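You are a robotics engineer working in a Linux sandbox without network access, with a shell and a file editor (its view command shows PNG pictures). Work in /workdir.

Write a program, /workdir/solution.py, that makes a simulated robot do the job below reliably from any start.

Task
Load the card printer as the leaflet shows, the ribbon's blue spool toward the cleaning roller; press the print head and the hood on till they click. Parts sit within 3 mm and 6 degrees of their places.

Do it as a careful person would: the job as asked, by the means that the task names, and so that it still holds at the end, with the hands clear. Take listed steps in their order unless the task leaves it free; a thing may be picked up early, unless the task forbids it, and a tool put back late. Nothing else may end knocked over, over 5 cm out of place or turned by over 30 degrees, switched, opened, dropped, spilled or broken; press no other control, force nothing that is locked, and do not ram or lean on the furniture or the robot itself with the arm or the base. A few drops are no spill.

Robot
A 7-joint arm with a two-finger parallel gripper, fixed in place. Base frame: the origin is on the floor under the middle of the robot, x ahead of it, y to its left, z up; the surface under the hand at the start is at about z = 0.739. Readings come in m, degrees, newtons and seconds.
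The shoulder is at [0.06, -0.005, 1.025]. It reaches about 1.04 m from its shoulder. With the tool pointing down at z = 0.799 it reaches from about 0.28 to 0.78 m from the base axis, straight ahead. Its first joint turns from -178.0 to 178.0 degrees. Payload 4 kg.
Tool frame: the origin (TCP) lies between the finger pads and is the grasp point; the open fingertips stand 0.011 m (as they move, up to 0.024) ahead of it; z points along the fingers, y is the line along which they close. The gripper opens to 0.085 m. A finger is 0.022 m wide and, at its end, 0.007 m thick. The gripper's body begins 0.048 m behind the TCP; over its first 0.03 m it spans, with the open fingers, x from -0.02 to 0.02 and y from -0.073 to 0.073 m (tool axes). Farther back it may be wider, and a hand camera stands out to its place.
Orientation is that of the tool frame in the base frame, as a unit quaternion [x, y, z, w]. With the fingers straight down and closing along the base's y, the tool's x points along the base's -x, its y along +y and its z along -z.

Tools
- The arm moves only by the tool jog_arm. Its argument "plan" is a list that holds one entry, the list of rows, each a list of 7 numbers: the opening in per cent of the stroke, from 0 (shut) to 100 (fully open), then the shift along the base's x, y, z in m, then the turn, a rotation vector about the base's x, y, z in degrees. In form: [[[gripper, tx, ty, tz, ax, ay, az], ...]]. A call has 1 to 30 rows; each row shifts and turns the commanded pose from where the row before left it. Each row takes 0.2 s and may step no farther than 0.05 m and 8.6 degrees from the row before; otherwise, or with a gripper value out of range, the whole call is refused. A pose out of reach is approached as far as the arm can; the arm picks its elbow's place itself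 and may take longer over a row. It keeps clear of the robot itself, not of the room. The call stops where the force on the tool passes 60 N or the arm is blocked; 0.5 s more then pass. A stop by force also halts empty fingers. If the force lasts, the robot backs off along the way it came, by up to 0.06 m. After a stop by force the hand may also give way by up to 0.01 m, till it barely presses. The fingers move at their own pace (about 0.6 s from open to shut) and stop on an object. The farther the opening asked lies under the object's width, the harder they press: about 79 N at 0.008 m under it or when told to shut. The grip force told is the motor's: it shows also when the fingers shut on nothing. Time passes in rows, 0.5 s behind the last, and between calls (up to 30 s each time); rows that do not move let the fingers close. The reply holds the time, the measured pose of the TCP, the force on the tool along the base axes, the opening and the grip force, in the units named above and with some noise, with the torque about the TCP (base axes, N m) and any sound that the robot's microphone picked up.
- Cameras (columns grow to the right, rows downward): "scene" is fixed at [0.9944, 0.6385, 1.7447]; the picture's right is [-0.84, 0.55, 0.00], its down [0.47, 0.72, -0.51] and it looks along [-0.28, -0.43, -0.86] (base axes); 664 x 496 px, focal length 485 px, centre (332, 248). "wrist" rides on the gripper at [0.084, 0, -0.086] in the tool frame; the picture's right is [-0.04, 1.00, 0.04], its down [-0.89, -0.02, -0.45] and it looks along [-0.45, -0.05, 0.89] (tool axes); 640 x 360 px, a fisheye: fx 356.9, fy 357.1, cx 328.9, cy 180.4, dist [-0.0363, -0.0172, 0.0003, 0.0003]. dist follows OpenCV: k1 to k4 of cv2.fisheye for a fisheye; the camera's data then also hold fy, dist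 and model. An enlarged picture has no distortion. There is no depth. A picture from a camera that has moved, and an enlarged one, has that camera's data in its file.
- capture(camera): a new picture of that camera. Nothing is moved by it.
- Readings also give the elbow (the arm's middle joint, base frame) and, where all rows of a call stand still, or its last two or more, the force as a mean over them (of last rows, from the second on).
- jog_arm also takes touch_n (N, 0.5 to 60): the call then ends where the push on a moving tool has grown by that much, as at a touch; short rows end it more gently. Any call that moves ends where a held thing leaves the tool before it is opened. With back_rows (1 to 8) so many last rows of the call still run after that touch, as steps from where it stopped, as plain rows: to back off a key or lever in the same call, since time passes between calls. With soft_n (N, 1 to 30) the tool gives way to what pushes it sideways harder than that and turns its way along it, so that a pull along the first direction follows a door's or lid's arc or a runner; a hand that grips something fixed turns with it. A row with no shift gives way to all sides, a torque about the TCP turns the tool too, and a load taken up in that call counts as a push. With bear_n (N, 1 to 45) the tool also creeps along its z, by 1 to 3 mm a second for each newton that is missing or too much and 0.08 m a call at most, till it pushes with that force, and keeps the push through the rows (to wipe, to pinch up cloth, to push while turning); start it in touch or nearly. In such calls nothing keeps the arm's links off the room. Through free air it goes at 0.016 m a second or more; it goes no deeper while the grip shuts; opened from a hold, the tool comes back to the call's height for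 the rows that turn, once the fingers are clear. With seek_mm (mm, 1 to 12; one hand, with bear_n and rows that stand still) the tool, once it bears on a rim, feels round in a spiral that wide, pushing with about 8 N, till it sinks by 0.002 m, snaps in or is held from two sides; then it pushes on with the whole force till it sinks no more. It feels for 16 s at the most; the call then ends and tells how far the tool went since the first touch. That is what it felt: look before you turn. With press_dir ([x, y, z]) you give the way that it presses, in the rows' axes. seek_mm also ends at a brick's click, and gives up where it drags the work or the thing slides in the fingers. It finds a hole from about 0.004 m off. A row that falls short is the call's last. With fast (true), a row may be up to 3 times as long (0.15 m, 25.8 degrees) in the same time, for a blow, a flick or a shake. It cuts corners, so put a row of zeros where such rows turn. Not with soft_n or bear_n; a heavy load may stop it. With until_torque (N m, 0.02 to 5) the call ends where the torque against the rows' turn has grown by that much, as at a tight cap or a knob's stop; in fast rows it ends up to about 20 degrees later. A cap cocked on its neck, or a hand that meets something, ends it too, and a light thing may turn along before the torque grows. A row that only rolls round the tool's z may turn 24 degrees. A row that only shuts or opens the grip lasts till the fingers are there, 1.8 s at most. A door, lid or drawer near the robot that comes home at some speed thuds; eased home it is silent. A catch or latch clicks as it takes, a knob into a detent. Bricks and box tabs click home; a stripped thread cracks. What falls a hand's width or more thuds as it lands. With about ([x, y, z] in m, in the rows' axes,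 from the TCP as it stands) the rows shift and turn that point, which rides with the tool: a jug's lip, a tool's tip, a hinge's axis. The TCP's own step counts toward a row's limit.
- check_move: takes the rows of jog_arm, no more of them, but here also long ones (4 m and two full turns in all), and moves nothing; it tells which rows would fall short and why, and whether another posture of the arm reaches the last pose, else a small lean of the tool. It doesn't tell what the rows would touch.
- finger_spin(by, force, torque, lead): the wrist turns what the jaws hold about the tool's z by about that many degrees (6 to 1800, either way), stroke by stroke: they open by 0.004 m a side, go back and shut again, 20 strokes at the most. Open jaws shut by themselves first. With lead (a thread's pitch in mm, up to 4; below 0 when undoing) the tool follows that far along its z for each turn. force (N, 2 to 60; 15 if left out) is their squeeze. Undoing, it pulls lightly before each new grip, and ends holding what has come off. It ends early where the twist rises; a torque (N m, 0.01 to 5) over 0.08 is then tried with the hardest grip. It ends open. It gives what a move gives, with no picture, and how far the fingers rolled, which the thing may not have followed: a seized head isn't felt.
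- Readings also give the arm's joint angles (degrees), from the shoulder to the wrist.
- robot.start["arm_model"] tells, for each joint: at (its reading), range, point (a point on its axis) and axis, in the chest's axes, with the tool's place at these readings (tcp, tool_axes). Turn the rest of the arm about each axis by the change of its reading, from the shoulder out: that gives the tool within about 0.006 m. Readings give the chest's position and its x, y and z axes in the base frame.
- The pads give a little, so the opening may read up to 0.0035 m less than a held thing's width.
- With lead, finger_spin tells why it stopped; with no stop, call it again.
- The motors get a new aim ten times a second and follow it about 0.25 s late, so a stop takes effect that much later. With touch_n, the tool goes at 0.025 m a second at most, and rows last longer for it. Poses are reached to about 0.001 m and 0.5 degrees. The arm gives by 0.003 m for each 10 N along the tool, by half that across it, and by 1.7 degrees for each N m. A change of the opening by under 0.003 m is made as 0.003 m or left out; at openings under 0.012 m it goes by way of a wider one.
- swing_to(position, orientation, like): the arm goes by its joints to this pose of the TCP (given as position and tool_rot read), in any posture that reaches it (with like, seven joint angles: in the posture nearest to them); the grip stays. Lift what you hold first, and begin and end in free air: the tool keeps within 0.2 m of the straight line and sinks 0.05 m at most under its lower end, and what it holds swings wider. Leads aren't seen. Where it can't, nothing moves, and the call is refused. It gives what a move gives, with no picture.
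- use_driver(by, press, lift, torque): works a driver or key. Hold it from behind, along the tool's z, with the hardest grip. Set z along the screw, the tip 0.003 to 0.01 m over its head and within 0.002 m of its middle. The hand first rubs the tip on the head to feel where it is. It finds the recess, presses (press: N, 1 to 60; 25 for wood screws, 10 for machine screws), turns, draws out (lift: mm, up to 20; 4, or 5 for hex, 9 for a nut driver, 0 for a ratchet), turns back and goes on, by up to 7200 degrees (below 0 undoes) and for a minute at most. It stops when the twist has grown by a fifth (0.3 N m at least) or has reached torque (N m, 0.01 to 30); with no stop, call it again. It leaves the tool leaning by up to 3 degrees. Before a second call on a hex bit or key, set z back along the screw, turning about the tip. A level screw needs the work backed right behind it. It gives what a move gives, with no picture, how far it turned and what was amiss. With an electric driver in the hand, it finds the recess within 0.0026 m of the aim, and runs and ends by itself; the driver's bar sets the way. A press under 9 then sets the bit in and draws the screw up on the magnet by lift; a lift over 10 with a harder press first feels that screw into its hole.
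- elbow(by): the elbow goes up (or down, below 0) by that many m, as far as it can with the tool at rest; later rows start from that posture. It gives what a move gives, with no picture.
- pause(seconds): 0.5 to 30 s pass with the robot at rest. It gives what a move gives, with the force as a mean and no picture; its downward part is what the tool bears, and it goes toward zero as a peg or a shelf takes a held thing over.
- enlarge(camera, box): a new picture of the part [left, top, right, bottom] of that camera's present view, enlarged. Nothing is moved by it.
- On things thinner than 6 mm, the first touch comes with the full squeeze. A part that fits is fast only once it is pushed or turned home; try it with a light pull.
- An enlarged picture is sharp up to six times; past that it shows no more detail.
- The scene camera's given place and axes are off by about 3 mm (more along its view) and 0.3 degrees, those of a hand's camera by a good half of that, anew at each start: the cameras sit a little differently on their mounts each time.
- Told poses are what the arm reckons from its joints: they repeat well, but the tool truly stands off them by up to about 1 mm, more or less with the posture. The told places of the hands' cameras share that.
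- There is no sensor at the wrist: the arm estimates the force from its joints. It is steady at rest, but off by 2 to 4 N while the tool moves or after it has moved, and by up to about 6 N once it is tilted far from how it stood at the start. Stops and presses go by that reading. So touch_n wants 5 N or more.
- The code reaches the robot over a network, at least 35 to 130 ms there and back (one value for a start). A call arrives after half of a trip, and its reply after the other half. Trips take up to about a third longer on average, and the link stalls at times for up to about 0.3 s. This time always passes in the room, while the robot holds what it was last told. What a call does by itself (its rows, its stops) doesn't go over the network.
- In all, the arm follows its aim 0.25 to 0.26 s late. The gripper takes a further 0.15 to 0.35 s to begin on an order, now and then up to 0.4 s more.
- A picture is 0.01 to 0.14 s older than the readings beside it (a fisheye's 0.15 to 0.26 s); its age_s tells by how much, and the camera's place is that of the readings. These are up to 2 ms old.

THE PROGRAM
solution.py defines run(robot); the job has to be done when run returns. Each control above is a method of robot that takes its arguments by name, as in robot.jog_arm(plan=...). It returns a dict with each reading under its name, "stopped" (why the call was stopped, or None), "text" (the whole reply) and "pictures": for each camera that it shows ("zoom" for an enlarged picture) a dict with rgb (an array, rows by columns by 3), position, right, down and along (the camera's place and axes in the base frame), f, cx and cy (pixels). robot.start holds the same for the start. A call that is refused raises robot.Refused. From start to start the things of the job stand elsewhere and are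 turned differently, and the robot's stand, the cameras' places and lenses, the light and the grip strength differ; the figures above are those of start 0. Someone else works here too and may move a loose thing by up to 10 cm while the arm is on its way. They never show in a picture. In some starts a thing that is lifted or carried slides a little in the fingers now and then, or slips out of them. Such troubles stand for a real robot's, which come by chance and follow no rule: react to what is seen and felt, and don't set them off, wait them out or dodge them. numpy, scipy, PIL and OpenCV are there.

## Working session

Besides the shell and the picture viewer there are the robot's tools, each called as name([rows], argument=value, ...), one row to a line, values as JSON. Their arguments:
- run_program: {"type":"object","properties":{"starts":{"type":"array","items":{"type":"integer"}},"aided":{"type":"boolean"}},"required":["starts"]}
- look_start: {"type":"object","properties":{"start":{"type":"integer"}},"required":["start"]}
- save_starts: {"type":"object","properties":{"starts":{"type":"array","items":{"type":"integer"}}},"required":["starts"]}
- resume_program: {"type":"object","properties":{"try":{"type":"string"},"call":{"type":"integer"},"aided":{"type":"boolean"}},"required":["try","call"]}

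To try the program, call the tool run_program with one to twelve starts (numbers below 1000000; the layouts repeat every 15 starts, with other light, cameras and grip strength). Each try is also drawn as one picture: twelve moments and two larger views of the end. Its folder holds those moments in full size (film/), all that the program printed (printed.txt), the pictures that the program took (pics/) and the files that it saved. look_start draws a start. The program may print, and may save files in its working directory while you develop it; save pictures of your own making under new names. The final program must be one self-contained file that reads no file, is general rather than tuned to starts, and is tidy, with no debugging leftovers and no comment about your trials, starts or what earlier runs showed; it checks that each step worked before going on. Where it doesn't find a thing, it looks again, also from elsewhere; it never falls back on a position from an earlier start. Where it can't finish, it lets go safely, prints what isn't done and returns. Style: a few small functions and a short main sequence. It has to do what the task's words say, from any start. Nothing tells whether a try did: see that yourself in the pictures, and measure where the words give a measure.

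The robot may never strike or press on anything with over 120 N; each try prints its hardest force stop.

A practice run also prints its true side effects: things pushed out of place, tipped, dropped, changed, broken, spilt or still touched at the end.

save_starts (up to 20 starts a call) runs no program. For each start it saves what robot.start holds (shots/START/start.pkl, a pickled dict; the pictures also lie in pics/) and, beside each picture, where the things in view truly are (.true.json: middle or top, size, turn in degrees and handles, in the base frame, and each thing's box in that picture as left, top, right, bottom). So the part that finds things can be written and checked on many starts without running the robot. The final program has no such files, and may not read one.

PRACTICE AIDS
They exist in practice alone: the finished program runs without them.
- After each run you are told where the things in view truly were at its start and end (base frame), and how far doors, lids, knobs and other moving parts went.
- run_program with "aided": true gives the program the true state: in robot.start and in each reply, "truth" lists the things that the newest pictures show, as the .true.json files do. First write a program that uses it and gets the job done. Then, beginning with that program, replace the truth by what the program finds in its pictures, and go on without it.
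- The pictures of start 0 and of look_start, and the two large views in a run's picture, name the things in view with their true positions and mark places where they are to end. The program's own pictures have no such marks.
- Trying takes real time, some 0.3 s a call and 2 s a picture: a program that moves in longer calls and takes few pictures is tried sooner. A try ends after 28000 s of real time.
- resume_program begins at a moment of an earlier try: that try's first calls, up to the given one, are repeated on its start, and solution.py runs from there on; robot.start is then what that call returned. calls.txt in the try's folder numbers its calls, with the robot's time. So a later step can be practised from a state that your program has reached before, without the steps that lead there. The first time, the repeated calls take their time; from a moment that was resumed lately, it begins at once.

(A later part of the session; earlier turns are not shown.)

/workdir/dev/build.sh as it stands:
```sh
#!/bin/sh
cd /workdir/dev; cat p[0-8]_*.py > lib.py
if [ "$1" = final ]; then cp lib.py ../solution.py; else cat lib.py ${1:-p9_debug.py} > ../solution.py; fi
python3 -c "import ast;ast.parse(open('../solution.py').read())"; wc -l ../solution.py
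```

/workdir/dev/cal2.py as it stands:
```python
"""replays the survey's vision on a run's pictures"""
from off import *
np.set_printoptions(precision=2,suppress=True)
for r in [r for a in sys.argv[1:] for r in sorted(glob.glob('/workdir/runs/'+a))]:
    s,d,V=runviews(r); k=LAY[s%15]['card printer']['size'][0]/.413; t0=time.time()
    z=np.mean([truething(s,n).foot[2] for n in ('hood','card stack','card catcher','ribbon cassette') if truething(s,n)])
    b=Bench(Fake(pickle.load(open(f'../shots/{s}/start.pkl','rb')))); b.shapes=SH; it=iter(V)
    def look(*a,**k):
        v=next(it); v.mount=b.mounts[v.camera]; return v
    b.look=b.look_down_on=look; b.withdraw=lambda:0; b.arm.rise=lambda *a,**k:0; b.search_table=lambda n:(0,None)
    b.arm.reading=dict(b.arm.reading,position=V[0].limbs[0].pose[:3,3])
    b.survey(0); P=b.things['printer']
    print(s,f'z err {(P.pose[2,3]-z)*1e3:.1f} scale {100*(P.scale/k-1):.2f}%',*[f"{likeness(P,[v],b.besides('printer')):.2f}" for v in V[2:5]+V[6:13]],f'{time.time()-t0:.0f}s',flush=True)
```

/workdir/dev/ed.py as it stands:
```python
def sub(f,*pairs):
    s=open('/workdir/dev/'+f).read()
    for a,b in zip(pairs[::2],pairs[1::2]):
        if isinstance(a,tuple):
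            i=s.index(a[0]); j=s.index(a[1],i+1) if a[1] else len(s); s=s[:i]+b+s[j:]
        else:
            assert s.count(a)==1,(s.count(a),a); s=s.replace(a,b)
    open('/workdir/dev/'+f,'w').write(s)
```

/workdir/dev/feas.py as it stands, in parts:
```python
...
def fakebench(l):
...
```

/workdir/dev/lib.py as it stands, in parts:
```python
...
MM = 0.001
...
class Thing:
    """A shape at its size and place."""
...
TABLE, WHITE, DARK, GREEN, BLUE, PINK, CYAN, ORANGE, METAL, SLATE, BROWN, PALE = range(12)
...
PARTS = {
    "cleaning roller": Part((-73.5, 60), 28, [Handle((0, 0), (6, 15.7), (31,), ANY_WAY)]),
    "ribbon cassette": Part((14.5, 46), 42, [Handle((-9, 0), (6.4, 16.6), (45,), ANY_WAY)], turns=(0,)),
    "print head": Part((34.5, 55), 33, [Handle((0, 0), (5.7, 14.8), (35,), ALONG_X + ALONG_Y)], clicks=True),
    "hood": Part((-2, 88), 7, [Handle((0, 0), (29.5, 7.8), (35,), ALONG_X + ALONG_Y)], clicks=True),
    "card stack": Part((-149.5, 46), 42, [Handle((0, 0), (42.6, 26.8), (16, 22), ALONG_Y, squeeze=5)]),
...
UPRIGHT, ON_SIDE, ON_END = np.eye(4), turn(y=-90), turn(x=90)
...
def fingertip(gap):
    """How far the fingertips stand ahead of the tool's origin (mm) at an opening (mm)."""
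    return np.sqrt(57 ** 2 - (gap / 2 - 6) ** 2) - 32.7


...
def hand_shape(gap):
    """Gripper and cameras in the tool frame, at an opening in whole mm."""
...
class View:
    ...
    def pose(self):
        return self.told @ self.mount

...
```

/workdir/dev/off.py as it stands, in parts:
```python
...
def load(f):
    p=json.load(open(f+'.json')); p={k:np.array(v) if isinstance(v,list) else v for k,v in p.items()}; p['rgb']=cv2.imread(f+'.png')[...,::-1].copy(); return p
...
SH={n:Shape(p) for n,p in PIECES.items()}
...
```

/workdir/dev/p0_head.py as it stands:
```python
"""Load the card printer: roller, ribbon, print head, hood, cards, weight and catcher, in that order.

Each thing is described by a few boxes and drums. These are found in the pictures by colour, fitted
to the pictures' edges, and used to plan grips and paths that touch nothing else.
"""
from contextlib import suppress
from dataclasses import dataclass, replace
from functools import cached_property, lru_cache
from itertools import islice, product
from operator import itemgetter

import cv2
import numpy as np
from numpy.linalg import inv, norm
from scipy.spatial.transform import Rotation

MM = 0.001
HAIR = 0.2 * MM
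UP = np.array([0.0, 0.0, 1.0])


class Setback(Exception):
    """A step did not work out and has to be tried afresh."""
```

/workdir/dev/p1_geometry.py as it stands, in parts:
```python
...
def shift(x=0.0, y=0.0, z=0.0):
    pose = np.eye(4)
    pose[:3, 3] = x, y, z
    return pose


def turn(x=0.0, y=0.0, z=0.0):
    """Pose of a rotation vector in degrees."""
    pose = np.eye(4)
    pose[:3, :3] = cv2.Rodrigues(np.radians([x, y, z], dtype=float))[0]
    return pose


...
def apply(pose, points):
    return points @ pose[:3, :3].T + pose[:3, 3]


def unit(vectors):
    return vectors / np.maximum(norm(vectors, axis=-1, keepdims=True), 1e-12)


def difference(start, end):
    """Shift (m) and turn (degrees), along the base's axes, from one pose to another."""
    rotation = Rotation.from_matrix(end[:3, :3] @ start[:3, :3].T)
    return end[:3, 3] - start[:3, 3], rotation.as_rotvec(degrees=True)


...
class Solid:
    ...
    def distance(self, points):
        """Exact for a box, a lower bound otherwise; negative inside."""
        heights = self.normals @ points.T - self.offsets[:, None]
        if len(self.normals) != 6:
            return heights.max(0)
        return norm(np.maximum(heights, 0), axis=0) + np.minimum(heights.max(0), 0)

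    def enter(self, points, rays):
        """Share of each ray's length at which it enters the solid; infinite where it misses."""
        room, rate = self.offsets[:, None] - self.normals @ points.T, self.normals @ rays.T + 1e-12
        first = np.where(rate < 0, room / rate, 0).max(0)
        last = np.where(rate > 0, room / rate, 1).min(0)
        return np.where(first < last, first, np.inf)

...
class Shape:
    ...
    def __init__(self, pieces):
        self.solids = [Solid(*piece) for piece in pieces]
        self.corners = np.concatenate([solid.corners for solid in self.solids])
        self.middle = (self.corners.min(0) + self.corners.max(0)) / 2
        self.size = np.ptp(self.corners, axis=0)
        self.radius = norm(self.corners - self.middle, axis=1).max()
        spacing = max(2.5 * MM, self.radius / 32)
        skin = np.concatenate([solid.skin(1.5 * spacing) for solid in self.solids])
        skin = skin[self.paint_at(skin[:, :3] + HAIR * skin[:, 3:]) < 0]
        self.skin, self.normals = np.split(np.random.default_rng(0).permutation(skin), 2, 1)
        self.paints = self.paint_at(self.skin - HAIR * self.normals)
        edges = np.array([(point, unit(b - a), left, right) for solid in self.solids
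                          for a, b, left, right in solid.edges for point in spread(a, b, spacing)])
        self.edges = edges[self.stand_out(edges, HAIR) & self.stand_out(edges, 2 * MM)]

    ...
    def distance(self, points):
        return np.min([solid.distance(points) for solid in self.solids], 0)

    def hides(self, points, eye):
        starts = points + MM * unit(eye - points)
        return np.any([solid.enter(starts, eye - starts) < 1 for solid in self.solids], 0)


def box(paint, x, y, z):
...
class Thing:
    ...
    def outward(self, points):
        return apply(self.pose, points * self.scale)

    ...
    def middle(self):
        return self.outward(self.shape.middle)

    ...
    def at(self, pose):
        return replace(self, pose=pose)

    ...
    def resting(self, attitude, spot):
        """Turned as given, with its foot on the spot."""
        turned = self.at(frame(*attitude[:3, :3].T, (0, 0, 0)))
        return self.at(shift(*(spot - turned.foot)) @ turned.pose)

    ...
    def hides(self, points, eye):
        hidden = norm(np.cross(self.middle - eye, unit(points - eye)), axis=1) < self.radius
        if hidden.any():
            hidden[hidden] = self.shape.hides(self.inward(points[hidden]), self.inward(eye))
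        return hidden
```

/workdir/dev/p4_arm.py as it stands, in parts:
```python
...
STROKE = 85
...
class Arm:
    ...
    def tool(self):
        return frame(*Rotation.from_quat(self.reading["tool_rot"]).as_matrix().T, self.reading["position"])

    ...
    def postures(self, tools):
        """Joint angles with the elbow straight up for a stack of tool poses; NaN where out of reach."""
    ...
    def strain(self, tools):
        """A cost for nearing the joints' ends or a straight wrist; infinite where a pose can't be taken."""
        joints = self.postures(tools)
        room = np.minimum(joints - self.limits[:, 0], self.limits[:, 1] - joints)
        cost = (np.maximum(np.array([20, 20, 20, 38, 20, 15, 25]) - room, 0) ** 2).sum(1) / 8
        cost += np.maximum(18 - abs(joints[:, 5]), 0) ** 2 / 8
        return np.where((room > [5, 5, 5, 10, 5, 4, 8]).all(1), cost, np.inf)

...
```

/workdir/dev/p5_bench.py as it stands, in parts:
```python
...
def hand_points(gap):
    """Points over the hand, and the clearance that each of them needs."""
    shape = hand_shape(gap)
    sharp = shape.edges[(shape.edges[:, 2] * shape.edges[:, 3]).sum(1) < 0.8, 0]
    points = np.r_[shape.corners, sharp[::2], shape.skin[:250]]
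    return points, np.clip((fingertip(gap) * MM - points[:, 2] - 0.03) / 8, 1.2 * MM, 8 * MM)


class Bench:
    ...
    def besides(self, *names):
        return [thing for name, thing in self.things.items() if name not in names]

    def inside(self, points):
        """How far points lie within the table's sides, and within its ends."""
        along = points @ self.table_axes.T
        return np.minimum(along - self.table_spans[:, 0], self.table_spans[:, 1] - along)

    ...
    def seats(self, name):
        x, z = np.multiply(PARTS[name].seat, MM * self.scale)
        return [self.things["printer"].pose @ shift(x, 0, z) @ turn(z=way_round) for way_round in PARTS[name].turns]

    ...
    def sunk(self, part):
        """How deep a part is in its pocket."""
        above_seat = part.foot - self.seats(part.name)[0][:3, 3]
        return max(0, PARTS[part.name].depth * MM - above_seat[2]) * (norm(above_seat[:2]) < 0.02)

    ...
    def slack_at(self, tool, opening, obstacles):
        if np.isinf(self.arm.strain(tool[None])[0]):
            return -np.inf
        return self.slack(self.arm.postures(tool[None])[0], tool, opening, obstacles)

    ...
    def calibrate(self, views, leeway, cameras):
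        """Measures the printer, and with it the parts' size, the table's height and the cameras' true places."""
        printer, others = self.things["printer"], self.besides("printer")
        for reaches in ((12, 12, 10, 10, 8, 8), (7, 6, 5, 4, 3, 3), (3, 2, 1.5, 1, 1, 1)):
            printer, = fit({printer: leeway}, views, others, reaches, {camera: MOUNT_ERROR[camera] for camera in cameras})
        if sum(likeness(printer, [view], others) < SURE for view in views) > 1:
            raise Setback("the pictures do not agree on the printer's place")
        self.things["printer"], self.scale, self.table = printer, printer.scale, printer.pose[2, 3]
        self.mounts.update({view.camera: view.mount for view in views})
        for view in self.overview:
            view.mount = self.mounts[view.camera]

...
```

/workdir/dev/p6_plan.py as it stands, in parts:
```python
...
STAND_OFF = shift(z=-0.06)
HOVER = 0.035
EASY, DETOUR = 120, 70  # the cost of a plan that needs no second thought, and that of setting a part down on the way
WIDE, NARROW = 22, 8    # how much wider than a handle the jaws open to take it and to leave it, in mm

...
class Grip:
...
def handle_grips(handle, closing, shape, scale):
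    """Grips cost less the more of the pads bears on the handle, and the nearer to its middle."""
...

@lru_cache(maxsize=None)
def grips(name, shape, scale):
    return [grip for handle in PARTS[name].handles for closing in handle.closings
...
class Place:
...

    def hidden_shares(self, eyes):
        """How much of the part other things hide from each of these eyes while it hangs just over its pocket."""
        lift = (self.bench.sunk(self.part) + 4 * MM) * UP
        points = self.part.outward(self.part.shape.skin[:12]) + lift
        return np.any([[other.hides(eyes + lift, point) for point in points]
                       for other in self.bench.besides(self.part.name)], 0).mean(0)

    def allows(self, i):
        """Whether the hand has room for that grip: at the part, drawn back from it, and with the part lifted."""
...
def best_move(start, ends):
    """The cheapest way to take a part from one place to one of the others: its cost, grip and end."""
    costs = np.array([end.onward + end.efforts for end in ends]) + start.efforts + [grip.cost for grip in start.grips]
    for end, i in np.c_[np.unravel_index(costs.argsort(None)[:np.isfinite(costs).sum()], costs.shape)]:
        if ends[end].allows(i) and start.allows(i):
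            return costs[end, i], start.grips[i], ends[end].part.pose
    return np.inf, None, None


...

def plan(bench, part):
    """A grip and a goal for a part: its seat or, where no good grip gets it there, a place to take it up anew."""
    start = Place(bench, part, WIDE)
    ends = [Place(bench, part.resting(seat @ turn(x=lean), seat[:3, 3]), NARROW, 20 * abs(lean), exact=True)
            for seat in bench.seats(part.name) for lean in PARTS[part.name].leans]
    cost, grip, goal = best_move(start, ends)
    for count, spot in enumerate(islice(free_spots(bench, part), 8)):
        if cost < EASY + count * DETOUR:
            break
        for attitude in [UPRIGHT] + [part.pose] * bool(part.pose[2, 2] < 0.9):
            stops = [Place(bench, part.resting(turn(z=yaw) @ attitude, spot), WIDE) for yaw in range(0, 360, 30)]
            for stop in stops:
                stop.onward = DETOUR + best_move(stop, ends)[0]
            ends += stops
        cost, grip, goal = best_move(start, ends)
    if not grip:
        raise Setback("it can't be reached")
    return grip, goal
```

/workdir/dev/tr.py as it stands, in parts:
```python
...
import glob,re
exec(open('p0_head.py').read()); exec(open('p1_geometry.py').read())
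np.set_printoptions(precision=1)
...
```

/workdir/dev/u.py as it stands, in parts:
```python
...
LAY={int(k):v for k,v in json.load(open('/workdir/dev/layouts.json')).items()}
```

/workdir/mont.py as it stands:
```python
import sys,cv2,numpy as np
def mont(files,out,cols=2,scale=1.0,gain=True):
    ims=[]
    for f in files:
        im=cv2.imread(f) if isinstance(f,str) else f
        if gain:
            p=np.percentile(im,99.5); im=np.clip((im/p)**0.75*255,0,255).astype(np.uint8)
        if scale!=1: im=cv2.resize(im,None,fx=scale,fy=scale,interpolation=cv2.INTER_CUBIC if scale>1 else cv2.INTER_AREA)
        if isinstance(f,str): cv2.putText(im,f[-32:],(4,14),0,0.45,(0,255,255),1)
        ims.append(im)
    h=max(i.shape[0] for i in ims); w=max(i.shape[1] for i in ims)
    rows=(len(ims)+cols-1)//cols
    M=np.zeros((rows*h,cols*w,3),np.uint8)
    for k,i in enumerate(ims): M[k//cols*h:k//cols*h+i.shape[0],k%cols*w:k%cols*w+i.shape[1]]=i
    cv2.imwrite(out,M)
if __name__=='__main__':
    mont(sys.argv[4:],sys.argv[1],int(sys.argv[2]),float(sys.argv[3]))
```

```bash
cd /workdir/dev && python3 - <<'EOF'
from ed import sub
sub('p1_geometry.py','''    def hides(self, points, eye):
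        starts = points + MM * unit(eye - points)
        return np.any([solid.enter(starts, eye - starts) < 1 for solid in self.solids], 0)
''','''    def hides(self, points, eye):
        """What lies right at the eye, as a camera's own housing does, hides nothing."""
        starts = points + MM * unit(eye - points)
        return np.any([solid.enter(starts, eye - starts) < 0.9 for solid in self.solids], 0)
''')
sub('p5_bench.py','((12, 12, 10, 10, 8, 8), (7, 6, 5, 4, 3, 3), (3, 2, 1.5, 1, 1, 1))','((12, 10, 8, 6, 5, 4), (3, 2, 1.5, 1, 1, 1))')
EOF
./build.sh && python3 cal2.py '018_start23*' '017_start0*' '018_start31*' '018_start13*' '017_start16*'
```

```text
1322 ../solution.py
23 z err 0.1 scale -0.11% 0.79 0.85 0.70 0.81 0.83 0.82 0.82 0.83 0.82 0.80 34s
0 z err -0.0 scale 0.04% 0.76 0.81 0.66 0.80 0.78 0.78 0.79 0.80 0.80 0.76 25s
31 z err 0.1 scale -0.05% 0.79 0.83 0.77 0.79 0.82 0.82 0.82 0.83 0.84 0.80 27s
13 z err -0.4 scale -0.21% 0.76 0.77 0.66 0.80 0.71 0.74 0.76 0.79 0.77 0.77 23s
16 z err 0.2 scale 0.04% 0.70 0.82 0.72 0.78 0.80 0.80 0.77 0.79 0.78 0.78 25s
```

```bash
cd /workdir/dev && ls ../runs | tail -30; ls ../runs/018_start13; cat ../runs/018_start13/printed.txt; cat tr.py; python3 - <<'EOF'
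from u import *
for l in range(15):
    L=LAY[l]; print(l, {k[-6:]:(np.round(v['centre'][:2],2).tolist(),round(v['yaw'])) for k,v in L.items() if k in ('print head','card printer','cleaning roller')}, L['cleaning roller']['tilt'])
EOF
```

```text
009_start10
010_start10
010_start12
010_start5
011_start12
011_start3
012_start12
012_start3
013_start10
013_start12
013_start3
014_start10
015_start10
016_start10
016_start12
016_start3
017_start0
017_start16
017_start2
017_start20
017_start21
017_start4
018_start11
018_start13
018_start14
018_start15
018_start23
018_start31
018_start7
018_start9
calls.txt
film
film.png
log.pkl
pics
printed.txt
solution.py
print head: it no longer lies where it was seen
print head: it can't be reached
print head: it can't be reached
print head: it can't be reached
print head: it can't be reached
print head: it can't be reached
print head: it can't be reached
Not done: print head, hood, card stack, card weight, card catcher
"""trace of a run: tr.py run [from [to]]"""
from u import *
import glob,re
exec(open('p0_head.py').read()); exec(open('p1_geometry.py').read())
np.set_printoptions(precision=1)
r=glob.glob(f'/workdir/runs/{sys.argv[1]}*')[0]; d=pickle.load(open(r+'/log.pkl','rb'))
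a=int(sys.argv[2]) if len(sys.argv)>2 else 0; z=int(sys.argv[3]) if len(sys.argv)>3 else 9999
brief=len(sys.argv)<=2
f=lambda v:'['+' '.join(f'{x:.1f}' for x in v)+']'
for i,(n,k,rep,st) in enumerate(d['calls'],1):
    if not a<=i<=z: continue
    snd=re.findall(r'.*(?:heard|REFUSED).*',rep['text'])
    if n!='enlarge' and (not brief or rep.get('stopped') or snd):
        who='<'.join(x for x in st[:3] if x not in('jog',))
        mv=f(np.sum(k['plan'][0],0)[1:4]*1e3)+f" g{k['plan'][0][0][0]*.85:.0f}" if n=='jog_arm' else ''
        print(i,who,mv,*((f(np.array(rep['position'])*1e3),'F'+f(rep['wrist_force']),f"gap{rep['finger_gap']*1e3:.1f}/{rep['gripper_force']:.0f}") if 'position' in rep else ()),(rep.get('stopped') or '')[:60],*snd)
    for c,nm,p0,p1,sc,vs,_ in d['fits']:
        if c==i and (not brief or sc<.5): e=difference(p0,p1); print('   fit',nm,vs,f'{sc:.2f}',f(e[0]*1e3),f(e[1]))
    for c,t in d['notes']:
        if c==i and (not brief or 'SIGHT' not in t): print('  ',c,re.sub(' +',' ',t))
0 {'roller': ([0.7, -0.13], -118), 't head': ([0.51, 0.02], -29), 'rinter': ([0.68, 0.15], 108)} 0
1 {'roller': ([0.76, -0.15], -63), 't head': ([0.66, -0.36], 28), 'rinter': ([0.7, 0.15], 96)} 0
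2 {'roller': ([0.59, -0.46], -25), 't head': ([0.48, -0.23], 138), 'rinter': ([0.66, 0.01], 104)} 0
3 {'roller': ([0.7, -0.29], 78), 't head': ([0.52, -0.29], 38), 'rinter': ([0.63, -0.03], 100)} 0
4 {'roller': ([0.65, -0.18], 130), 't head': ([0.59, -0.37], -13), 'rinter': ([0.62, 0.08], 88)} 0
5 {'roller': ([0.76, -0.07], 40), 't head': ([0.46, -0.03], 29), 'rinter': ([0.67, 0.15], 58)} 0
6 {'roller': ([0.62, 0.24], -76), 't head': ([0.49, 0.17], -33), 'rinter': ([0.61, -0.09], -70)} 0
7 {'roller': ([0.53, -0.29], 7), 't head': ([0.47, -0.28], -160), 'rinter': ([0.59, 0.17], 121)} 0
8 {'roller': ([0.62, 0.29], 75), 't head': ([0.74, 0.23], -156), 'rinter': ([0.62, -0.05], -72)} 0
9 {'roller': ([0.66, 0.29], 86), 't head': ([0.44, 0.05], 177), 'rinter': ([0.64, -0.18], -93)} 0
10 {'roller': ([0.52, 0.04], -122), 't head': ([0.42, -0.12], 10), 'rinter': ([0.7, 0.27], 64)} 0
11 {'roller': ([0.77, -0.03], 82), 't head': ([0.6, -0.14], -1), 'rinter': ([0.63, 0.36], 89)} 0
12 {'roller': ([0.46, 0.08], -83), 't head': ([0.74, 0.37], 13), 'rinter': ([0.61, -0.13], -95)} 0
13 {'roller': ([0.68, -0.25], -1), 't head': ([0.66, -0.42], 80), 'rinter': ([0.64, 0.08], 68)} 0
14 {'roller': ([0.4, -0.24], 110), 't head': ([0.48, -0.02], -10), 'rinter': ([0.65, 0.2], 150)} 0
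```

View /workdir/runs/018_start13/film.png

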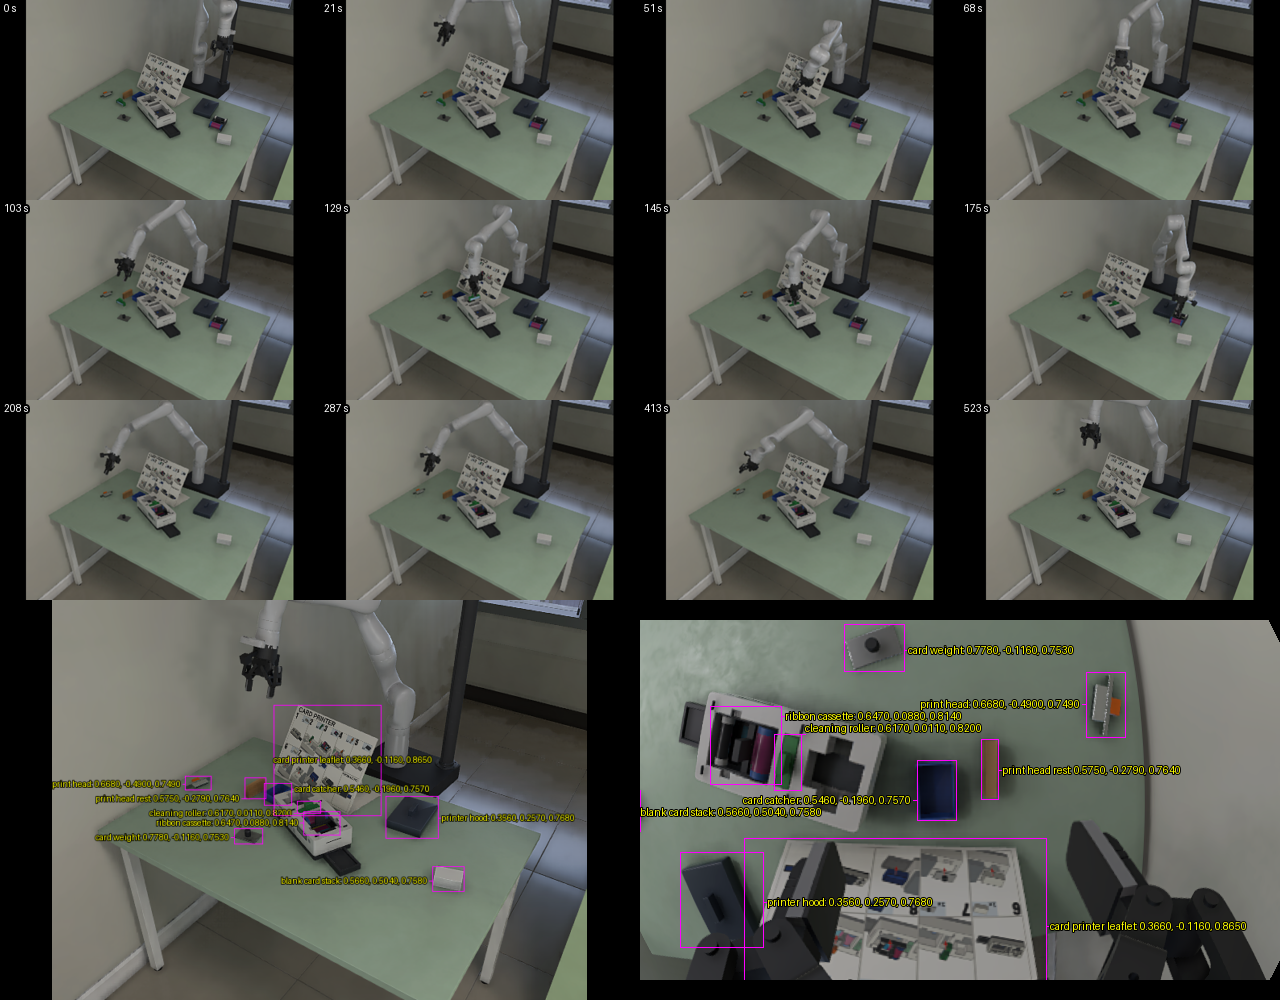

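```bash
cd /workdir/dev && python3 - <<'EOF'
from u import *
import glob
exec(open('p0_head.py').read()); exec(open('p1_geometry.py').read())
for r in sorted(glob.glob('../runs/01[678]*')):
    d=pickle.load(open(r+'/log.pkl','rb')); last={}; out=[]; planned={}
    for c,nm,p0,p1,sc,vs,_ in d['fits']:
        if sc<.4 or p1[2,3]>.765: continue
        if nm in last:
            w,ro=difference(last[nm],p1)
            if .03<norm(w)<.13: out.append(f"{nm[-6:]}@{c} from {last[nm][:2,3].round(2)} by {(w[:2]*100).round(1)} rot {ro.round(0)}")
        last[nm]=p1
    print(r[8:],d['spans'][1].round(2),'; '.join(out))
EOF
```

```text
016_start10 [-0.28  0.97] t head@175 from [ 0.47 -0.25] by [8.7 2.8] rot [ -19. -114. -118.]; hood@239 from [0.42 0.53] by [ 7.  -5.5] rot [  0.   0. 180.]
016_start12 [-0.74  0.55] 
016_start3 [-0.65  0.6 ] ssette@109 from [0.76 0.32] by [ 0.8 -4.5] rot [ 0.  0. 12.];  stack@251 from [0.47 0.03] by [3.3 3.5] rot [  0.   0. 167.]
017_start0 [-0.5   1.05] 
017_start16 [-0.67  1.04] ssette@105 from [0.36 0.46] by [3.  4.1] rot [0. 0. 1.]
017_start2 [-0.63  0.85] ssette@84 from [0.66 0.43] by [3.7 4.5] rot [-0. -0.  1.]
017_start20 [-0.44  0.8 ] 
017_start21 [-1.04  0.59] t head@138 from [0.43 0.41] by [ 5.6 -4.8] rot [-0. -0. -0.]
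017_start4 [-0.53  0.7 ] 
018_start11 [-0.32  0.89] ssette@96 from [0.28 0.68] by [ 0.1 -0.1] rot [-0.  0. -0.]; t head@146 from [ 0.63 -0.14] by [2.1 4.8] rot [ 0.  0. -1.]; t head@161 from [ 0.65 -0.09] by [-4.8 -4.8] rot [-67.  69.  72.]; t head@171 from [ 0.6  -0.14] by [ 0.1 -0.2] rot [-0.  1.  0.]
018_start13 [-0.63  0.61] t head@119 from [ 0.66 -0.39] by [ 0.8 -7.2] rot [ 0.  0. -1.]
018_start14 [-0.51  0.72] t head@127 from [ 0.5  -0.02] by [10.2  1.1] rot [ 1. -0. 90.]
018_start15 [-0.49  0.76] 
018_start23 [-0.64  0.61] 
018_start31 [-0.49  0.75] ssette@84 from [0.59 0.5 ] by [ 7.1 -6.8] rot [ 0.  0. -0.]
018_start7 [-0.43  0.8 ]  stack@195 from [ 0.48 -0.02] by [ 4.7 -0. ] rot [ 0.  0. 25.]
018_start9 [-0.82  0.43] 
```

```bash
cd /workdir/dev && cp p6_plan.py /tmp/p6_old.py && python3 - <<'EOF'
from ed import sub
sub('p6_plan.py',
('@lru_cache(maxsize=None)\ndef grips','    def hidden_shares'),
'''def body_grips(shape, scale):
    """Makeshift grips across any two opposite faces, for a part that lies so that its handle is of no use."""
    sturdy, patch = ~np.isin(shape.paints, (PINK, CYAN, PALE)), (1.5 * shape.spacing / MM) ** 2
    for closing, tilt, share in product((UPRIGHT, turn(z=90), turn(x=90)), range(0, 360, 10), np.linspace(-0.9, 0.9, 13)):
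        line = shift(*shape.middle * scale) @ closing @ turn(y=tilt) @ shift(x=share * shape.radius * scale)
        x, y, z = apply(inv(line), shape.skin * scale).T / MM
        between, facing = abs(x) < 12, shape.normals @ line[:3, 1]
        for depth in z[between].min() + np.array([14, 22, 30]) if between.any() else ():
            held = between & (z < depth)
            low, high = y[held].min(), y[held].max()
            bearing = held & sturdy & [(facing < -0.99) & (y < low + 1.2), (facing > 0.99) & (y > high - 1.2)]
            area = bearing.sum(1).min() * patch
            if area > 50 and high - low < STROKE - NARROW:
                tip = line @ shift(0, (low + high) / 2 * MM, (depth - fingertip(high - low)) * MM)
                for flip in (0, 180):
                    yield Grip(tip @ turn(z=flip), high - low, 4, 0, MAKESHIFT + 4000 / area + abs(share) * shape.radius / MM)


@lru_cache(maxsize=None)
def grips(name, shape, scale):
    return [grip for handle in PARTS[name].handles for closing in handle.closings
            for grip in handle_grips(handle, closing, shape, scale)] + list(body_grips(shape, scale))


class Place:
    """A part in one pose, with the cost of going on from there and of using each grip there."""

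    def __init__(self, bench, part, gape, onward=0.0, exact=False):
        self.bench, self.part, self.gape, self.onward, self.checked = bench, part, gape, onward, {}
        self.grips = grips(part.name, part.shape, part.scale)
        tools = part.pose @ np.array([grip.tool for grip in self.grips])
        self.stations = np.array([tools, tools @ STAND_OFF, shift(z=bench.sunk(part) + HOVER) @ tools])
        self.joints = np.nan_to_num(bench.arm.postures(tools))
        tilts = np.degrees(np.arccos(-tools[:, 2, 2].clip(-1, 1)))
        lowest = np.array([(hand_shape(round(grip.width)).corners @ tool[2, :3]).min() for grip, tool in zip(self.grips, tools)])
        usable = (tilts < 82) & (tools[:, 2, 3] + lowest > bench.table) & [not (exact and grip.skew) for grip in self.grips]
        strains = np.mean([bench.arm.strain(station) for station in self.stations], 0)
        self.efforts = np.where(usable, strains + (tilts / 8) ** 2, np.inf)
        if exact:
            self.efforts[usable] += 100 * self.hidden_shares((tools[usable] @ bench.camera)[:, :3, 3])

''',
'''    costs = np.array([end.onward + end.efforts for end in ends]) + start.efforts + [grip.cost for grip in start.grips]
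''','''    costs = np.array([end.onward + end.efforts + norm(end.joints - start.joints, axis=1) / 20 for end in ends])
    costs += start.efforts + [grip.cost for grip in start.grips]
''',
'''        for attitude in [UPRIGHT] + [part.pose] * bool(part.pose[2, 2] < 0.9):
''','''        for attitude in way_stations(part):
''',
'def plan(','''def way_stations(part):
    """The attitudes by which a part may be brought upright, the last one first."""
    if part.pose[2, 2] > 0.7:
        return [UPRIGHT]
    if abs(part.pose[2, 0]) > 0.7:
        return [UPRIGHT, turn(y=-90 * np.sign(part.pose[2, 0]))]
    return [UPRIGHT, ON_SIDE, inv(ON_SIDE), part.pose]


def plan(''',
'''EASY, DETOUR = 120, 70  # the cost of a plan that needs no second thought, and that of setting a part down on the way
''','''EASY, DETOUR = 130, 70  # the cost of a plan that needs no second thought, and that of setting a part down on the way
MAKESHIFT = 150         # the cost of not using a handle
''')
sub('p1_geometry.py','        spacing = max(2.5 * MM, self.radius / 32)\n','        self.spacing = spacing = max(2.5 * MM, self.radius / 32)\n')
EOF
./build.sh
cat > mc.py <<'EOF'
"""Monte Carlo: mc.py move|tumble seed count [part substring]"""
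from feas import *
mode,seed,count=sys.argv[1],int(sys.argv[2]),int(sys.argv[3]); rng=np.random.default_rng(seed); names=[n for n in PARTS if len(sys.argv)<5 or any(a in n for a in sys.argv[4:])]
B={}; fails=0; T=[]
for trial in range(count):
    l=int(rng.integers(15)); n=names[rng.integers(len(names))]
    if l not in B: B[l]=fakebench(l); B[l].orig=dict(B[l].things)
    b=B[l]; b.things=dict(b.orig)
    for m in PARTS:
        if m==n: break
        b.things[m]=b.things[m].at(b.seats(m)[0])
    p=b.things[n]
    while True:
        a=rng.uniform(0,360); q=p.at(shift(*turn(z=a)[:3,0]*rng.uniform(.06,.1))@p.pose); att=''
        if mode=='tumble':
            att=['x90','y90','x180'][rng.integers(3)]; q=q.resting(turn(z=rng.uniform(0,360))@turn(**{att[0]:int(att[1:])}),q.foot)
        if b.inside(q.outward(q.shape.corners)).min()>.01 and min(o.distance(q.outward(q.shape.skin)).min() for o in b.besides(n))>.008: break
    b.things[n]=q; o=''; t0=time.time(); ok=False
    for k in range(4):
        p=b.things[n]
        try: g,goal=plan(b,p)
        except Setback as e: break
        tl=lambda T: f"{np.degrees(np.arccos(min(1,-(T@g.tool)[2,2]))):.0f}"
        o+=f" | w{g.width:.0f} c{g.cost:.0f}{'SKEW'*bool(g.skew)} {tl(p.pose)}>{tl(goal)}"; b.things[n]=p.at(goal)
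        if norm(goal[:3,3]-b.seats(n)[0][:3,3])<.012: ok=True; break
    T.append(time.time()-t0); fails+=not ok
    near=min((float(x.distance(q.outward(q.shape.skin)).min()),x.name) for x in b.besides(n))
    if not ok or T[-1]>40 or mode=='tumble' or any(int(c[1:4])>=150 for c in o.split() if c[0]=='c' and c[1:4].isdigit()): print('ok  ' if ok else 'FAIL',l,n,att,q.middle[:2].round(2),f'r{norm(q.middle[:2]):.2f} end{b.inside(q.middle)[1]:.2f} {near[1][-7:]} {near[0]:.2f}',o,f'{T[-1]:.0f}s',flush=True)
print('fails',fails,'of',count,'mean time',np.mean(T).round(1))
EOF
export OMP_NUM_THREADS=1 OPENBLAS_NUM_THREADS=1; (timeout 560 python3 mc.py move 1 50 head > /tmp/m1.txt 2>&1 &  timeout 560 python3 mc.py move 2 120 > /tmp/m2.txt 2>&1; wait); cat /tmp/m1.txt /tmp/m2.txt
```

```text
1353 ../solution.py
ok   13 print head  [ 0.69 -0.48] r0.85 end0.09 catcher 0.10  | w31 c215 10>10 | w28 c38 45>45 | w28 c19 0>0 124s
ok   11 print head  [ 0.62 -0.21] r0.65 end0.08 catcher 0.10  | w51 c165 10>10 | w28 c38 45>45 | w28 c20 5>5 50s
ok   1 print head  [ 0.59 -0.38] r0.70 end0.11 ad rest 0.04  | w51 c166 2>0 | w28 c40 40>50 | w28 c19 0>0 63s
ok   10 print head  [ 0.35 -0.13] r0.37 end0.18 leaflet 0.04  | w30 c26 7>5 | w30 c26 30>60 | w30 c20 10>10 52s
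ok   10 print head  [ 0.45 -0.21] r0.50 end0.10 ad rest 0.06  | w56 c166 2>0 | w30 c26 30>60 | w30 c20 10>10 74s
ok   2 print head  [ 0.57 -0.22] r0.61 end0.43 printer 0.03  | w56 c166 2>0 | w30 c30 45>45 37s
FAIL 11 ribbon cassette  [0.67 0.84] r1.07 end0.11 catcher 0.10  9s
ok   13 print head  [ 0.61 -0.5 ] r0.79 end0.08 catcher 0.10  | w28 c204 32>30 | w28 c38 45>45 | w28 c19 0>0 131s
FAIL 10 ribbon cassette  [0.68 0.84] r1.08 end0.09 catcher 0.10  10s
```

```bash
cd /workdir/dev && export OMP_NUM_THREADS=1 OPENBLAS_NUM_THREADS=1; timeout 560 python3 -m cProfile -o /tmp/prof mc.py move 1 6 head; python3 -c "
import pstats; pstats.Stats('/tmp/prof').sort_stats('cumtime').print_stats(24)" | cut -c1-130 | tail -28; python3 - <<'EOF'
from off import *
for n in PARTS:
    t=time.time(); G=grips(n,SH[n],.98); print(n,len(G),sum(g.cost>=150 for g in G),sorted({round(g.width) for g in G if g.cost>=150}),round(time.time()-t,1))
EOF
```

```text
ok   13 print head  [ 0.69 -0.48] r0.85 end0.09 catcher 0.10  | w31 c215 10>10 | w28 c38 45>45 | w28 c19 0>0 154s
ok   11 print head  [ 0.62 -0.21] r0.65 end0.08 catcher 0.10  | w51 c165 10>10 | w28 c38 45>45 | w28 c20 5>5 62s
fails 0 of 6 mean time 37.9

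   ncalls  tottime  percall  cumtime  percall filename:lineno(function)
    393/1    0.027    0.000  231.083  231.083 {built-in method builtins.exec}
        1    0.010    0.010  231.083  231.083 mc.py:1(<module>)
       11    0.009    0.001  227.530   20.685 <string>:1107(plan)
      436    1.216    0.003  199.822    0.458 <string>:1074(best_move)
   323399    0.482    0.000  195.717    0.001 <string>:1065(allows)
    63344    0.074    0.000  195.095    0.003 {built-in method builtins.all}
   227322    0.257    0.000  195.042    0.001 <string>:1069(<genexpr>)
   164020    0.669    0.000  194.785    0.001 <string>:827(slack_at)
   164020    2.767    0.000  153.552    0.001 <string>:814(slack)
  1729204    0.696    0.000   96.168    0.000 <string>:824(<genexpr>)
  1565380   25.276    0.000   95.509    0.000 <string>:214(distance)
   329804   22.465    0.000   45.261    0.000 <string>:654(postures)
 11565812   37.011    0.000   37.011    0.000 {method 'reduce' of 'numpy.ufunc' objects}
   164030    9.072    0.000   34.948    0.000 <string>:640(skeleton)
   165343    3.157    0.000   30.310    0.000 <string>:668(strain)
   441485    1.039    0.000   28.947    0.000 <string>:145(distance)
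      441    5.703    0.013   27.510    0.062 <string>:1044(__init__)
  1652735   14.081    0.000   25.602    0.000 <string>:84(distance)
  1730953    0.689    0.000   22.099    0.000 {method 'all' of 'numpy.ndarray' objects}
  1568534   12.516    0.000   12.516    0.000 <string>:181(inward)
  1194039    2.431    0.000   10.745    0.000 <string>:34(turn)


cleaning roller 7360 3068 [12, 23, 26, 27, 30, 31, 33, 49] 1.3
ribbon cassette 6704 2066 [13, 21, 23, 27, 31, 32, 33, 34, 35, 39, 40, 41] 2.2
print head 6480 4516 [9, 11, 15, 17, 29, 32, 54, 62] 0.4
hood 5056 3048 [15, 31, 58] 0.4
card stack 6972 5012 [37, 53] 0.3
card weight 13988 4368 [4, 21, 25, 52] 1.0
card catcher 8968 4948 [35, 58] 0.7
```

```bash
cd /workdir/dev && python3 - <<'EOF'
from ed import sub
sub('p6_plan.py',
'''        if ends[end].allows(i) and start.allows(i):
''','''        if start.checked.get(i, True) and ends[end].allows(i) and start.allows(i):
''',
('@lru_cache(maxsize=None)\ndef grips','class Place'),
'''@lru_cache(maxsize=None)
def grips(name, shape, scale):
    """All grips in which nothing but the pads touches the part."""
    part = Thing(name, shape, UPRIGHT, scale)
    found = [grip for handle in PARTS[name].handles for closing in handle.closings
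             for grip in handle_grips(handle, closing, shape, scale)] + list(body_grips(shape, scale))
    return [grip for grip in found if part.distance(apply(grip.tool, hand_points(round(grip.width + 4))[0]), 2 * MM).min() > MM]


''')
sub('p5_bench.py','''        if np.isinf(self.arm.strain(tool[None])[0]):
            return -np.inf
''','')
EOF
grep -n "slack_at" p*.py; ./build.sh
export OMP_NUM_THREADS=1 OPENBLAS_NUM_THREADS=1; (timeout 560 python3 mc.py move 1 50 head > /tmp/m1.txt 2>&1 &  timeout 560 python3 mc.py move 2 120 > /tmp/m2.txt 2>&1; wait); cat /tmp/m1.txt /tmp/m2.txt
```

```text
p5_bench.py:96:    def slack_at(self, tool, opening, obstacles):
p5_bench.py:137:            if tools[i, 2, 3] > lowest and self.slack_at(tools[i], STROKE, self.besides()) > 0.02:
p6_plan.py:93:            self.checked[i] = all(self.bench.slack_at(tool, self.grips[i].width + gape, obstacles) > 0 for tool, gape, obstacles in (
1354 ../solution.py
ok   13 print head  [ 0.69 -0.48] r0.85 end0.09 catcher 0.10  | w31 c215 10>10 | w28 c38 45>45 | w28 c19 0>0 27s
ok   11 print head  [ 0.62 -0.21] r0.65 end0.08 catcher 0.10  | w51 c165 10>10 | w28 c38 45>45 | w28 c20 5>5 21s
ok   1 print head  [ 0.59 -0.38] r0.70 end0.11 ad rest 0.04  | w51 c166 2>0 | w28 c40 40>50 | w28 c19 0>0 31s
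ok   10 print head  [ 0.45 -0.21] r0.50 end0.10 ad rest 0.06  | w56 c166 2>0 | w30 c26 30>60 | w30 c20 10>10 40s
ok   2 print head  [ 0.57 -0.22] r0.61 end0.43 printer 0.03  | w56 c166 2>0 | w30 c30 45>45 9s
ok   13 print head  [ 0.67 -0.48] r0.82 end0.09 catcher 0.10  | w31 c215 10>10 | w28 c38 45>45 | w28 c19 0>0 30s
ok   13 print head  [ 0.74 -0.38] r0.84 end0.19 catcher 0.10  | w51 c172 20>20 | w28 c40 40>50 | w28 c19 0>0 18s
ok   11 print head  [ 0.57 -0.2 ] r0.61 end0.09 catcher 0.10  | w51 c165 10>10 | w28 c38 45>45 | w28 c20 5>5 17s
ok   1 print head  [ 0.64 -0.42] r0.76 end0.06 ad rest 0.08  | w51 c194 20>20 | w28 c33 25>65 | w28 c19 0>0 34s
ok   8 print head  [0.79 0.28] r0.84 end0.34 ad rest 0.02  | w28 c204 32>30 | w28 c38 60>30 10s
ok   4 print head  [ 0.61 -0.46] r0.76 end0.08 catcher 0.10  | w54 c174 20>20 | w29 c32 50>40 17s
ok   11 print head  [ 0.57 -0.21] r0.61 end0.08 catcher 0.10  | w51 c165 10>10 | w28 c38 45>45 | w28 c20 5>5 23s
fails 0 of 50 mean time 10.6
FAIL 11 ribbon cassette  [0.67 0.84] r1.07 end0.11 catcher 0.10  6s
ok   13 print head  [ 0.61 -0.5 ] r0.79 end0.08 catcher 0.10  | w28 c204 32>30 | w28 c38 45>45 | w28 c19 0>0 27s
FAIL 10 ribbon cassette  [0.68 0.84] r1.08 end0.09 catcher 0.10  9s
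FAIL 7 card stack  [0.54 0.01] r0.54 end0.46 printer 0.03  76s
fails 3 of 120 mean time 3.2
```

```bash
cd /workdir/dev && export OMP_NUM_THREADS=1 OPENBLAS_NUM_THREADS=1; (timeout 560 python3 mc.py tumble 1 14 stack catcher > /tmp/m1.txt 2>&1 &  timeout 560 python3 mc.py tumble 2 14 weight roller cassette hood > /tmp/m2.txt 2>&1; wait); cat /tmp/m1.txt /tmp/m2.txt; python3 - <<'EOF'
from u import *
for l in range(15): print(l,{k[-7:]:round(float(np.hypot(*v['centre'][:2])),2) for k,v in LAY[l].items() if np.hypot(*v['centre'][:2])>.84})
EOF
```

```text
ok   7 card catcher x180 [0.6  0.43] r0.74 end0.35 printer 0.07  | w60 c158 40>50 | w60 c9 45>45 19s
ok   14 card catcher y90 [0.63 0.4 ] r0.75 end0.38 printer 0.06  | w60 c9 45>45 3s
ok   1 card stack x90 [ 0.58 -0.07] r0.58 end0.41 printer 0.04  | w35 c157 40>50 | w50 c17 75>15 37s
ok   5 card stack x90 [ 0.68 -0.13] r0.69 end0.33 ad rest 0.07  | w36 c157 50>40 | w51 c11 40>50 | w51 c9 0>0 55s
ok   6 card catcher x180 [ 0.66 -0.45] r0.80 end0.26 d stack 0.10  | w61 c159 40>50 | w61 c11 80>10 29s
ok   13 card catcher y90 [ 0.49 -0.27] r0.56 end0.32 ad rest 0.01  | w56 c12 35>55 | w56 c9 0>0 10s
ok   12 card stack x90 [ 0.58 -0.46] r0.74 end0.24 catcher 0.10  | w35 c156 50>40 | w50 c17 75>15 21s
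ok   13 card stack x180 [0.47 0.51] r0.70 end0.15 catcher 0.10  | w50 c157 40>50 | w50 c17 75>15 25s
ok   6 card catcher x90 [ 0.6  -0.45] r0.75 end0.26 d stack 0.10  | w2 c71 45>45 5s
ok   6 card catcher x180 [ 0.6  -0.43] r0.74 end0.29 printer 0.08  | w61 c159 40>50 | w61 c11 80>10 27s
ok   11 card catcher x90 [0.55 0.07] r0.55 end0.36 ad rest 0.02  | w2 c76 30>30 | w2 c72 45>45 52s
ok   12 card catcher y90 [0.6 0.2] r0.64 end0.36 ad rest 0.05  | w55 c35 45>45 8s
ok   6 card stack x180 [0.77 0.06] r0.77 end0.47 printer 0.08  | w55 c166 40>50 | w55 c16 45>45 23s
ok   8 card stack y90 [0.54 0.22] r0.58 end0.39 printer 0.07  | w50 c11 45>45 | w50 c9 0>0 5s
fails 0 of 14 mean time 22.6
ok   12 ribbon cassette y90 [ 0.76 -0.25] r0.80 end0.44 printer 0.06  | w31 c21 45>45 4s
FAIL 1 card weight x180 [0.57 0.16] r0.59 end0.59 printer 0.04  75s
ok   3 hood y90 [0.31 0.31] r0.44 end0.33 catcher 0.10  | w16 c9 40>50 1s
ok   13 hood x90 [0.3 0.3] r0.43 end0.35 catcher 0.10  | w55 c16 40>50 1s
FAIL 5 hood x180 [0.38 0.63] r0.73 end0.16 catcher 0.10  30s
ok   1 card weight y90 [0.5  0.04] r0.50 end0.52 leaflet 0.04  | w21 c31 41>60 1s
FAIL 7 ribbon cassette x180 [0.63 0.59] r0.86 end0.20 catcher 0.04  33s
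ok   1 card weight y90 [0.56 0.17] r0.58 end0.59 printer 0.06  | w21 c32 31>80 3s
ok   7 hood x90 [0.39 0.4 ] r0.57 end0.38 printer 0.02  | w59 c13 25>65 | w16 c8 0>0 3s
ok   6 hood y90 [ 0.37 -0.46] r0.59 end0.24 catcher 0.10  | w16 c10 20>70 1s
ok   0 hood y90 [0.41 0.35] r0.54 end0.41 leaflet 0.06  | w16 c9 30>60 1s
FAIL 14 cleaning roller x180 [ 0.34 -0.26] r0.43 end0.23 leaflet 0.05  45s
ok   7 card weight x90 [ 0.73 -0.16] r0.75 end0.30 catcher 0.10  | w22 c29 33>60 3s
FAIL 4 hood x180 [0.44 0.34] r0.56 end0.38 printer 0.06  22s
fails 5 of 14 mean time 15.9
0 {'assette': 0.92, ' weight': 0.89}
1 {'catcher': 0.89}
2 {' weight': 0.86}
3 {}
4 {}
5 {}
6 {'assette': 0.9}
7 {'assette': 0.9}
8 {'assette': 0.85}
9 {'assette': 0.95, 'leaflet': 0.88}
10 {'assette': 1.04, ' weight': 0.92}
11 {'assette': 1.02}
12 {'assette': 0.86}
13 {}
14 {}
```

run_program(starts=[13,23,31])

```text
start 13: the program ran to its end; ended at 599 s after 324 calls; force stops 0; side effects: none; picture: runs/019_start13/film.png
truly, at the start (base frame, m): cleaning roller middle [0.676, -0.247, 0.764], turned -1.0 degrees; ribbon cassette middle [0.45, 0.402, 0.771], turned -172.0 degrees; blank card stack middle [0.566, 0.504, 0.758], turned -69.0 degrees; card weight middle [0.778, -0.116, 0.753], turned 103.0 degrees; card catcher middle [0.546, -0.196, 0.757], turned 179.0 degrees; print head middle [0.659, -0.417, 0.749], turned 80.0 degrees; printer hood middle [0.356, 0.257, 0.768], turned -171.0 degrees
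truly, at the end (base frame, m): card weight middle [0.591, -0.056, 0.832], turned 68.0 degrees; card catcher middle [0.696, 0.208, 0.772], turned -112.0 degrees; printer hood middle [0.642, 0.073, 0.85], turned 68.0 degrees; card printer middle [0.642, 0.075, 0.785], turned 68.0 degrees
The printer is loaded.

start 23: the program ran to its end; ended at 623 s after 341 calls; force stops 0; side effects: none; picture: runs/019_start23/film.png
truly, at the start (base frame, m): cleaning roller middle [0.622, 0.288, 0.768], turned 75.0 degrees; ribbon cassette middle [0.768, -0.356, 0.776], turned 146.0 degrees; blank card stack middle [0.489, 0.174, 0.763], turned 104.0 degrees; card weight middle [0.762, 0.029, 0.758], turned 84.0 degrees; card catcher middle [0.492, -0.273, 0.762], turned -11.0 degrees; print head middle [0.741, 0.231, 0.753], turned -156.0 degrees; printer hood middle [0.53, -0.453, 0.772], turned -99.0 degrees; card printer middle [0.622, -0.054, 0.789], turned -72.0 degrees
truly, at the end (base frame, m): blank card stack middle [0.578, 0.079, 0.805], turned 108.0 degrees; card weight middle [0.579, 0.078, 0.836], turned 109.0 degrees; card catcher middle [0.667, -0.188, 0.776], turned -72.0 degrees; printer hood middle [0.621, -0.052, 0.854], turned -72.0 degrees; card printer middle [0.622, -0.054, 0.789], turned -72.0 degrees
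print head: the arm was stopped on its way: the held thing left the tool; the commanded pose is now the measured one
print head: the arm was stopped on its way: the held thing left the tool; the commanded pose is now the measured one
The printer is loaded.

start 31: the program ran to its end; ended at 743 s after 387 calls; force stops 0; side effects: none; picture: runs/019_start31/film.png
truly, at the start (base frame, m): cleaning roller middle [0.763, -0.152, 0.766], turned -63.0 degrees; ribbon cassette middle [0.587, 0.497, 0.773], turned -48.0 degrees; blank card stack middle [0.605, -0.142, 0.76], turned 16.0 degrees; card weight middle [0.544, 0.103, 0.755], turned 154.0 degrees; card catcher middle [0.831, 0.33, 0.759], turned 108.0 degrees; print head middle [0.66, -0.357, 0.751], turned 28.0 degrees; printer hood middle [0.5, 0.287, 0.77], turned -113.0 degrees; card printer leaflet middle [0.366, -0.049, 0.866], turned 91.0 degrees; print head rest middle [0.579, -0.247, 0.751], turned 48.0 degrees; card printer middle [0.705, 0.149, 0.787], turned 96.0 degrees
truly, at the end (base frame, m): blank card stack middle [0.719, 0.011, 0.803], turned 96.0 degrees; card weight middle [0.72, 0.011, 0.834], turned 96.0 degrees; card catcher middle [0.691, 0.291, 0.774], turned 96.0 degrees; printer hood middle [0.705, 0.147, 0.852], turned -84.0 degrees; card printer middle [0.705, 0.149, 0.787], turned 96.0 degrees
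ribbon cassette: it no longer lies where it was seen
print head: it does not sit in the fingers as it should
The printer is loaded.
```

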